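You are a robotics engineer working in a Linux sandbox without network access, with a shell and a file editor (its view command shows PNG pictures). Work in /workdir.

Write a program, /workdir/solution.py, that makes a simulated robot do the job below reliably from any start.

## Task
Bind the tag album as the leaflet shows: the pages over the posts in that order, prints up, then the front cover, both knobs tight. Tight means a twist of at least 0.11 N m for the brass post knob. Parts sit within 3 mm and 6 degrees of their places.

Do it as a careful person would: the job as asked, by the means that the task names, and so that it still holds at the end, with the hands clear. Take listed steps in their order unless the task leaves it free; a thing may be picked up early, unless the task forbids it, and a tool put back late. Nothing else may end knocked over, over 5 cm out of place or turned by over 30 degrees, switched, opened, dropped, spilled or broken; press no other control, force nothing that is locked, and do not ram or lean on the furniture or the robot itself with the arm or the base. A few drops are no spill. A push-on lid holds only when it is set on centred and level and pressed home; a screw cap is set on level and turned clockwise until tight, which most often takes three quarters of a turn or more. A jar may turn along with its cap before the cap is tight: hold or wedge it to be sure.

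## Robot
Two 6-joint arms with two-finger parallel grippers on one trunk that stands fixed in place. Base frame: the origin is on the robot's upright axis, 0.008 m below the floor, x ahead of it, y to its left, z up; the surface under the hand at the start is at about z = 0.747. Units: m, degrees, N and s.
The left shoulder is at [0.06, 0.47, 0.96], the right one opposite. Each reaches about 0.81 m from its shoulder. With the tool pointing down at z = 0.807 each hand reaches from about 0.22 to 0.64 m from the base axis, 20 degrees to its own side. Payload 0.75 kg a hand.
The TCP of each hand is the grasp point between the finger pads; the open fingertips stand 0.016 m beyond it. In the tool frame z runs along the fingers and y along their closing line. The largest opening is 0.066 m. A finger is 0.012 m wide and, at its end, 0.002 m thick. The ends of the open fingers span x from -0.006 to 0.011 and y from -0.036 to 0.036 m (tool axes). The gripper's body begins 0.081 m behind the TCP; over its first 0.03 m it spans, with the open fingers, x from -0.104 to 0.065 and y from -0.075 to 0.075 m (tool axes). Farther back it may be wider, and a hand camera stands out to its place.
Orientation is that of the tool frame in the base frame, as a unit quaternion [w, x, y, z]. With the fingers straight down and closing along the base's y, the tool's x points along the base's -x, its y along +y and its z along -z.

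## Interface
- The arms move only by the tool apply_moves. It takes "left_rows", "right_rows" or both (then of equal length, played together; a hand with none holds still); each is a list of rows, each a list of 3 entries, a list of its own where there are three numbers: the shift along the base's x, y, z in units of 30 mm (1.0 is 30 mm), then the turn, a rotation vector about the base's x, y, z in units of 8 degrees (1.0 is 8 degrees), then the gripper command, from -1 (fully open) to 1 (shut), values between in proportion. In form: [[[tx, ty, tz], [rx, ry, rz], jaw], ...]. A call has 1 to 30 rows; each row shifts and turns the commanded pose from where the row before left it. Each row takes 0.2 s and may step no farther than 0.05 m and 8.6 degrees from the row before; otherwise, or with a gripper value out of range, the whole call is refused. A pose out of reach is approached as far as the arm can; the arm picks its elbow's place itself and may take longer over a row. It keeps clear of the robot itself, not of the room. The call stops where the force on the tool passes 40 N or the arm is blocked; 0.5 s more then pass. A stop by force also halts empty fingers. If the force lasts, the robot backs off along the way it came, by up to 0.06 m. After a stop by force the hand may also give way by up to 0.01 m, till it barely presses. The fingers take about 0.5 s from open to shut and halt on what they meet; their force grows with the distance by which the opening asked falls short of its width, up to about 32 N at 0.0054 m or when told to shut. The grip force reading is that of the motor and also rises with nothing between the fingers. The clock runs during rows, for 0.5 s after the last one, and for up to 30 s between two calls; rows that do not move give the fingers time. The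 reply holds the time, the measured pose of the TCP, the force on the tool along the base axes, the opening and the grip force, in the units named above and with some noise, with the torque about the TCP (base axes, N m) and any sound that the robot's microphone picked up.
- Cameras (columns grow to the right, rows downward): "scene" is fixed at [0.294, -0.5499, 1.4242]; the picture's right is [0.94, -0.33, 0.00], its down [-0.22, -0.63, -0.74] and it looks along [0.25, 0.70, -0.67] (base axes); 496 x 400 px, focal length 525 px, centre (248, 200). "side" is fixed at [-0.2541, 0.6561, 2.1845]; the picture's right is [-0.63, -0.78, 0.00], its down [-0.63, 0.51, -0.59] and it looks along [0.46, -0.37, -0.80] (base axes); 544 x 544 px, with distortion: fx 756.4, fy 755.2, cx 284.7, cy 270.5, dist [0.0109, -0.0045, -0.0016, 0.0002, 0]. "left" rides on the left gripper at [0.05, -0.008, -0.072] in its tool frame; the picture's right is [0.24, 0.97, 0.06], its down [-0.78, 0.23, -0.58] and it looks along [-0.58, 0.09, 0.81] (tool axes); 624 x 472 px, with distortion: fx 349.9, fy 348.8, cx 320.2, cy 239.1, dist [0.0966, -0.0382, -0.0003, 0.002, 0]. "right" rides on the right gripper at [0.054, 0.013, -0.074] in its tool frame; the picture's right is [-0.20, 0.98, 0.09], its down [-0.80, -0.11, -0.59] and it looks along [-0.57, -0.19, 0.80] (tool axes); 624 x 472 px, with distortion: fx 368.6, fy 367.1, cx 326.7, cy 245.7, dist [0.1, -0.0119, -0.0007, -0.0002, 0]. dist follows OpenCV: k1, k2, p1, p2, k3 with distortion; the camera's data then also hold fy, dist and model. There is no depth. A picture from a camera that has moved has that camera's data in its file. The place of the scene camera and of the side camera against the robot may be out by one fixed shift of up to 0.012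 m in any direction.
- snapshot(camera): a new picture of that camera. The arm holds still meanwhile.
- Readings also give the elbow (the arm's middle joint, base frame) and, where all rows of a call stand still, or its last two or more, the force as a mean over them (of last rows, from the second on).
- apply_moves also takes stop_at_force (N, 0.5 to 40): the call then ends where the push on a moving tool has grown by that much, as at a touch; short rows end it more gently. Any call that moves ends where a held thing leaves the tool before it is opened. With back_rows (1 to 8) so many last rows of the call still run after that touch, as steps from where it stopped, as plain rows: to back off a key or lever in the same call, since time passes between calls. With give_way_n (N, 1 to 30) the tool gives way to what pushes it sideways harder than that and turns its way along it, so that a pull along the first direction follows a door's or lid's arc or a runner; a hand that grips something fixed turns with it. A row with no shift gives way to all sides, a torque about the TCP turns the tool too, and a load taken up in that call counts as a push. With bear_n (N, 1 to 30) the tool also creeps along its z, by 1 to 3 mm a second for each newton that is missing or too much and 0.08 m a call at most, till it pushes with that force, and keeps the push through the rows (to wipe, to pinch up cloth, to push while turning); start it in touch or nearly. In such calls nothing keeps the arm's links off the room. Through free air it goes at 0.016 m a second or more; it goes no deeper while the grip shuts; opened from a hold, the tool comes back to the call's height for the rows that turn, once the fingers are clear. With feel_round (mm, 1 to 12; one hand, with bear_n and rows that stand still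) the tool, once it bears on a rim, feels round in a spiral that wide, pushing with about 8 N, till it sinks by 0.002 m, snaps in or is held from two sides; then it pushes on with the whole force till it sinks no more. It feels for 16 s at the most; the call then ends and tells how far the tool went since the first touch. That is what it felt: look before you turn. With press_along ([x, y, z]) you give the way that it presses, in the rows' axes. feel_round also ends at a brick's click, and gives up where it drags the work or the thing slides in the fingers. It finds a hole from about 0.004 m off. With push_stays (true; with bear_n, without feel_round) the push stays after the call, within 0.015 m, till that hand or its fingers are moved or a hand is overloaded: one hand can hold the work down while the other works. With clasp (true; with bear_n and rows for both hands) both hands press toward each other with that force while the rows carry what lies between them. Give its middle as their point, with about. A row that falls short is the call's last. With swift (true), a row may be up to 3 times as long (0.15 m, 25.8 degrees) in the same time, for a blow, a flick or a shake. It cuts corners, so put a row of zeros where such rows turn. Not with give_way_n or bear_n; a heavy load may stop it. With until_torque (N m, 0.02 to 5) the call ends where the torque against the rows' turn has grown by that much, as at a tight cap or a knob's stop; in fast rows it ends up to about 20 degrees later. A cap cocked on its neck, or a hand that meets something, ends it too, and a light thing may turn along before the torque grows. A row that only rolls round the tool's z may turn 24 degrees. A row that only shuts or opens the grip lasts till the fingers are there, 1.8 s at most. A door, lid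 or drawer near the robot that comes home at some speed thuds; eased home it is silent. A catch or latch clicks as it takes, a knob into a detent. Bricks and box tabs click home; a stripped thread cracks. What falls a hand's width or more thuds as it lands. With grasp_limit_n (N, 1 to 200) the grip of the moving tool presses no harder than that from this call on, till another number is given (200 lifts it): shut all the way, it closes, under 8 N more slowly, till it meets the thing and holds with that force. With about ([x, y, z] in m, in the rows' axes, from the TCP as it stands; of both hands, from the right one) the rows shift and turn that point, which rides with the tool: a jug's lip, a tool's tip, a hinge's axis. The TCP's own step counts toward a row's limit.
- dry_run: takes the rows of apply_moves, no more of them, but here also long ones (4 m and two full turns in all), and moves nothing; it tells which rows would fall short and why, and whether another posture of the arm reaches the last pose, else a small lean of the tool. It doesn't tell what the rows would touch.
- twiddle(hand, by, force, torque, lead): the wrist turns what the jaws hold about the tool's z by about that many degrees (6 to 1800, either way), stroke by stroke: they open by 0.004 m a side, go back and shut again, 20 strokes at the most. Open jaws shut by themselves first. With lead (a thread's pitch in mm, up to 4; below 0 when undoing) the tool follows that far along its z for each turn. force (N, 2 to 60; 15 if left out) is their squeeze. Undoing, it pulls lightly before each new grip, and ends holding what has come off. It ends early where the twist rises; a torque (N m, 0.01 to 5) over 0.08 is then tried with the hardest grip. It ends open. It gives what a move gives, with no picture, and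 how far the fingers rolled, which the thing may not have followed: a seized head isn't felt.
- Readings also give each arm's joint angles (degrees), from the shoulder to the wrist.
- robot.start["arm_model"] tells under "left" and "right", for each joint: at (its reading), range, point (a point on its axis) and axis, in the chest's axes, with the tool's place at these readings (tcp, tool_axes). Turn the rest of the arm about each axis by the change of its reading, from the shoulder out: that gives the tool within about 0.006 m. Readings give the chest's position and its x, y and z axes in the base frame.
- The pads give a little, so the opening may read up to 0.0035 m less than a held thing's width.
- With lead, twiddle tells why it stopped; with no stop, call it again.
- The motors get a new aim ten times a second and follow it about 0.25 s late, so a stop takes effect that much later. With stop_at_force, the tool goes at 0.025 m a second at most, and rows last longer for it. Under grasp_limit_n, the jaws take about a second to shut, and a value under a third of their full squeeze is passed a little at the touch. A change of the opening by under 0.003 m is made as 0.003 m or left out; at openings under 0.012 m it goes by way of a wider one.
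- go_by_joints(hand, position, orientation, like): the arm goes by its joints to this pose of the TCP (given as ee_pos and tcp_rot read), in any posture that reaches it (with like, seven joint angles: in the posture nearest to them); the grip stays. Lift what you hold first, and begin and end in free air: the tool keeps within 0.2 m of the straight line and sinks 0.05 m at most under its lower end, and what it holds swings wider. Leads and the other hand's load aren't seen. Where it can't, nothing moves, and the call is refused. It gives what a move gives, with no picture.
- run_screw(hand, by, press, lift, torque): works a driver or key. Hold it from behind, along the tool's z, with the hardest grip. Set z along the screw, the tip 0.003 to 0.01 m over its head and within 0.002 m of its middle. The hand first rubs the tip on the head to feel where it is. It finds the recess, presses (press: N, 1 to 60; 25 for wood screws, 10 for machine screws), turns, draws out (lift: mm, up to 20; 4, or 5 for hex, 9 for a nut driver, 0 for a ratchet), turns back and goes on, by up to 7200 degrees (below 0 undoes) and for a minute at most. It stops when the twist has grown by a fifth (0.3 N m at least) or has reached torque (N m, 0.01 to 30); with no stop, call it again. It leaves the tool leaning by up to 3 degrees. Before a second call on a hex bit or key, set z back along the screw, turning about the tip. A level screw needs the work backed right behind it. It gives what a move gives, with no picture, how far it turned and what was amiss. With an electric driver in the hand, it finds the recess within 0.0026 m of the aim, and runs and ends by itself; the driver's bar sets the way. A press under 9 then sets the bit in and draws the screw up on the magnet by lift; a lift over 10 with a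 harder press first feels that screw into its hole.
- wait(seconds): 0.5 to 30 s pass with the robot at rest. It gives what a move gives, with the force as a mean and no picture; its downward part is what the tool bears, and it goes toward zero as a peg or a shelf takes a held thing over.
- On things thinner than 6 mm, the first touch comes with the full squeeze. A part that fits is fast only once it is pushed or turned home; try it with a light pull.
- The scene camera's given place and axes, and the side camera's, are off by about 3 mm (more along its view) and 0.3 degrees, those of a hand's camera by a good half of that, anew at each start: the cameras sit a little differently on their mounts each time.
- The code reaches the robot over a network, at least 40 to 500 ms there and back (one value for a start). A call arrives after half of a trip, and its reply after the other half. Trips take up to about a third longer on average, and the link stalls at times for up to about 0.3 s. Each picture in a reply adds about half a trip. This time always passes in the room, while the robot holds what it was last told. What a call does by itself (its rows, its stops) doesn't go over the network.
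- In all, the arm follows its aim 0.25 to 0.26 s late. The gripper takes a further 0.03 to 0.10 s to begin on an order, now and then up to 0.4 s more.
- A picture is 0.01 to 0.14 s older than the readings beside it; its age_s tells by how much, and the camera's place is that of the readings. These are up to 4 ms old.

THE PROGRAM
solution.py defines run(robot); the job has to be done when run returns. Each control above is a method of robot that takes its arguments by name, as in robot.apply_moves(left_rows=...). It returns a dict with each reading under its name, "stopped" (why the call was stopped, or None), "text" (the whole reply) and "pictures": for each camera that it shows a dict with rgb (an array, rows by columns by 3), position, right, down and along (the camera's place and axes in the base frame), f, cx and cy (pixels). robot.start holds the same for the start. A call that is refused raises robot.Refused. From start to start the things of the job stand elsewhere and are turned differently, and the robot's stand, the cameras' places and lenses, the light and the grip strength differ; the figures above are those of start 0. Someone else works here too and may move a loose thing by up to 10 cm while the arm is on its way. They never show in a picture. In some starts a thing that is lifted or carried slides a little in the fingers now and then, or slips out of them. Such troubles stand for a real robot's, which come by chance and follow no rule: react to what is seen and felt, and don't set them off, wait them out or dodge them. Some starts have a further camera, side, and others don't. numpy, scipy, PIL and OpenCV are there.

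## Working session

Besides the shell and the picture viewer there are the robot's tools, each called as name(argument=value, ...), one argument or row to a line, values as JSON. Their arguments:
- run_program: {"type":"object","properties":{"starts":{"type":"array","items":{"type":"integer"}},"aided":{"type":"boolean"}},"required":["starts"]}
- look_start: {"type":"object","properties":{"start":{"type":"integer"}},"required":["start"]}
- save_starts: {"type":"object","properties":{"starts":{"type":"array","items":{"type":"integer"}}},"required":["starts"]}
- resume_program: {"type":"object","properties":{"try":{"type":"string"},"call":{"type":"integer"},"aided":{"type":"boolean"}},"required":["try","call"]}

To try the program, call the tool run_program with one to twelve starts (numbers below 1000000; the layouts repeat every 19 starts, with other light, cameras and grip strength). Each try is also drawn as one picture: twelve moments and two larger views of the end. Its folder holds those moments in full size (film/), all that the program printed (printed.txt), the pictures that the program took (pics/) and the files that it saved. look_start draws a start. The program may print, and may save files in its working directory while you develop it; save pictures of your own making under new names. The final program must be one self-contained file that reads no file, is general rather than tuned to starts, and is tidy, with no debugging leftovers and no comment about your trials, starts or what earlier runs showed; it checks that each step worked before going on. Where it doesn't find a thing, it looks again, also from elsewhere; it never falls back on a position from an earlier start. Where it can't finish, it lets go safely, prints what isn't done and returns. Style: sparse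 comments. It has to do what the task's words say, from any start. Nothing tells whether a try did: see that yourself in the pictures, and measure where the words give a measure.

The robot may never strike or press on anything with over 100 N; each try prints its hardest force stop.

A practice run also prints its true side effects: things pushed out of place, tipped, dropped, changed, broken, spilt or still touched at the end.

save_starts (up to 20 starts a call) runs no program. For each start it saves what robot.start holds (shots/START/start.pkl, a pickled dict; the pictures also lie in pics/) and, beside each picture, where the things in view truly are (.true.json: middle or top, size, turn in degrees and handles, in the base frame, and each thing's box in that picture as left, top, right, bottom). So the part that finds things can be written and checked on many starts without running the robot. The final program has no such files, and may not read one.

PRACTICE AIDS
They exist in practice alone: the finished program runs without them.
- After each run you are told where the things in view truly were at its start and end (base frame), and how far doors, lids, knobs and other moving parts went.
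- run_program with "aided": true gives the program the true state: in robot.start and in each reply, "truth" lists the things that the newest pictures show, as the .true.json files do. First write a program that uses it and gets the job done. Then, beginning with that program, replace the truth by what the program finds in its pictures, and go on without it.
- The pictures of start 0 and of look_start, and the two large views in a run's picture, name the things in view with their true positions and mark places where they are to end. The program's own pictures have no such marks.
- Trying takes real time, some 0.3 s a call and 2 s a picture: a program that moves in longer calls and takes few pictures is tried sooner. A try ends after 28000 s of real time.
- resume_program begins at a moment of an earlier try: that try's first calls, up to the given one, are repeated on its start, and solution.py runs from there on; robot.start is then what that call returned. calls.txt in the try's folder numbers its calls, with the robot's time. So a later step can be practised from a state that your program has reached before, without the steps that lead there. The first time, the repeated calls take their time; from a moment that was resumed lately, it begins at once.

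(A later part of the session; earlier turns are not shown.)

View /workdir/v/events2.png

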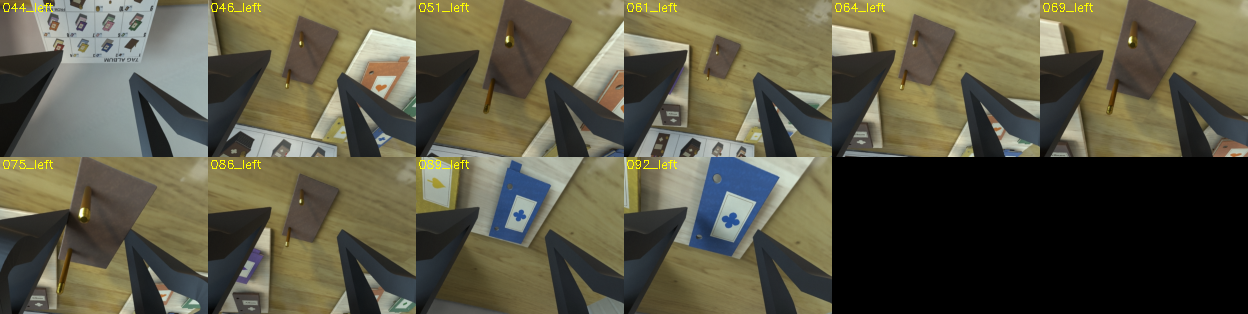

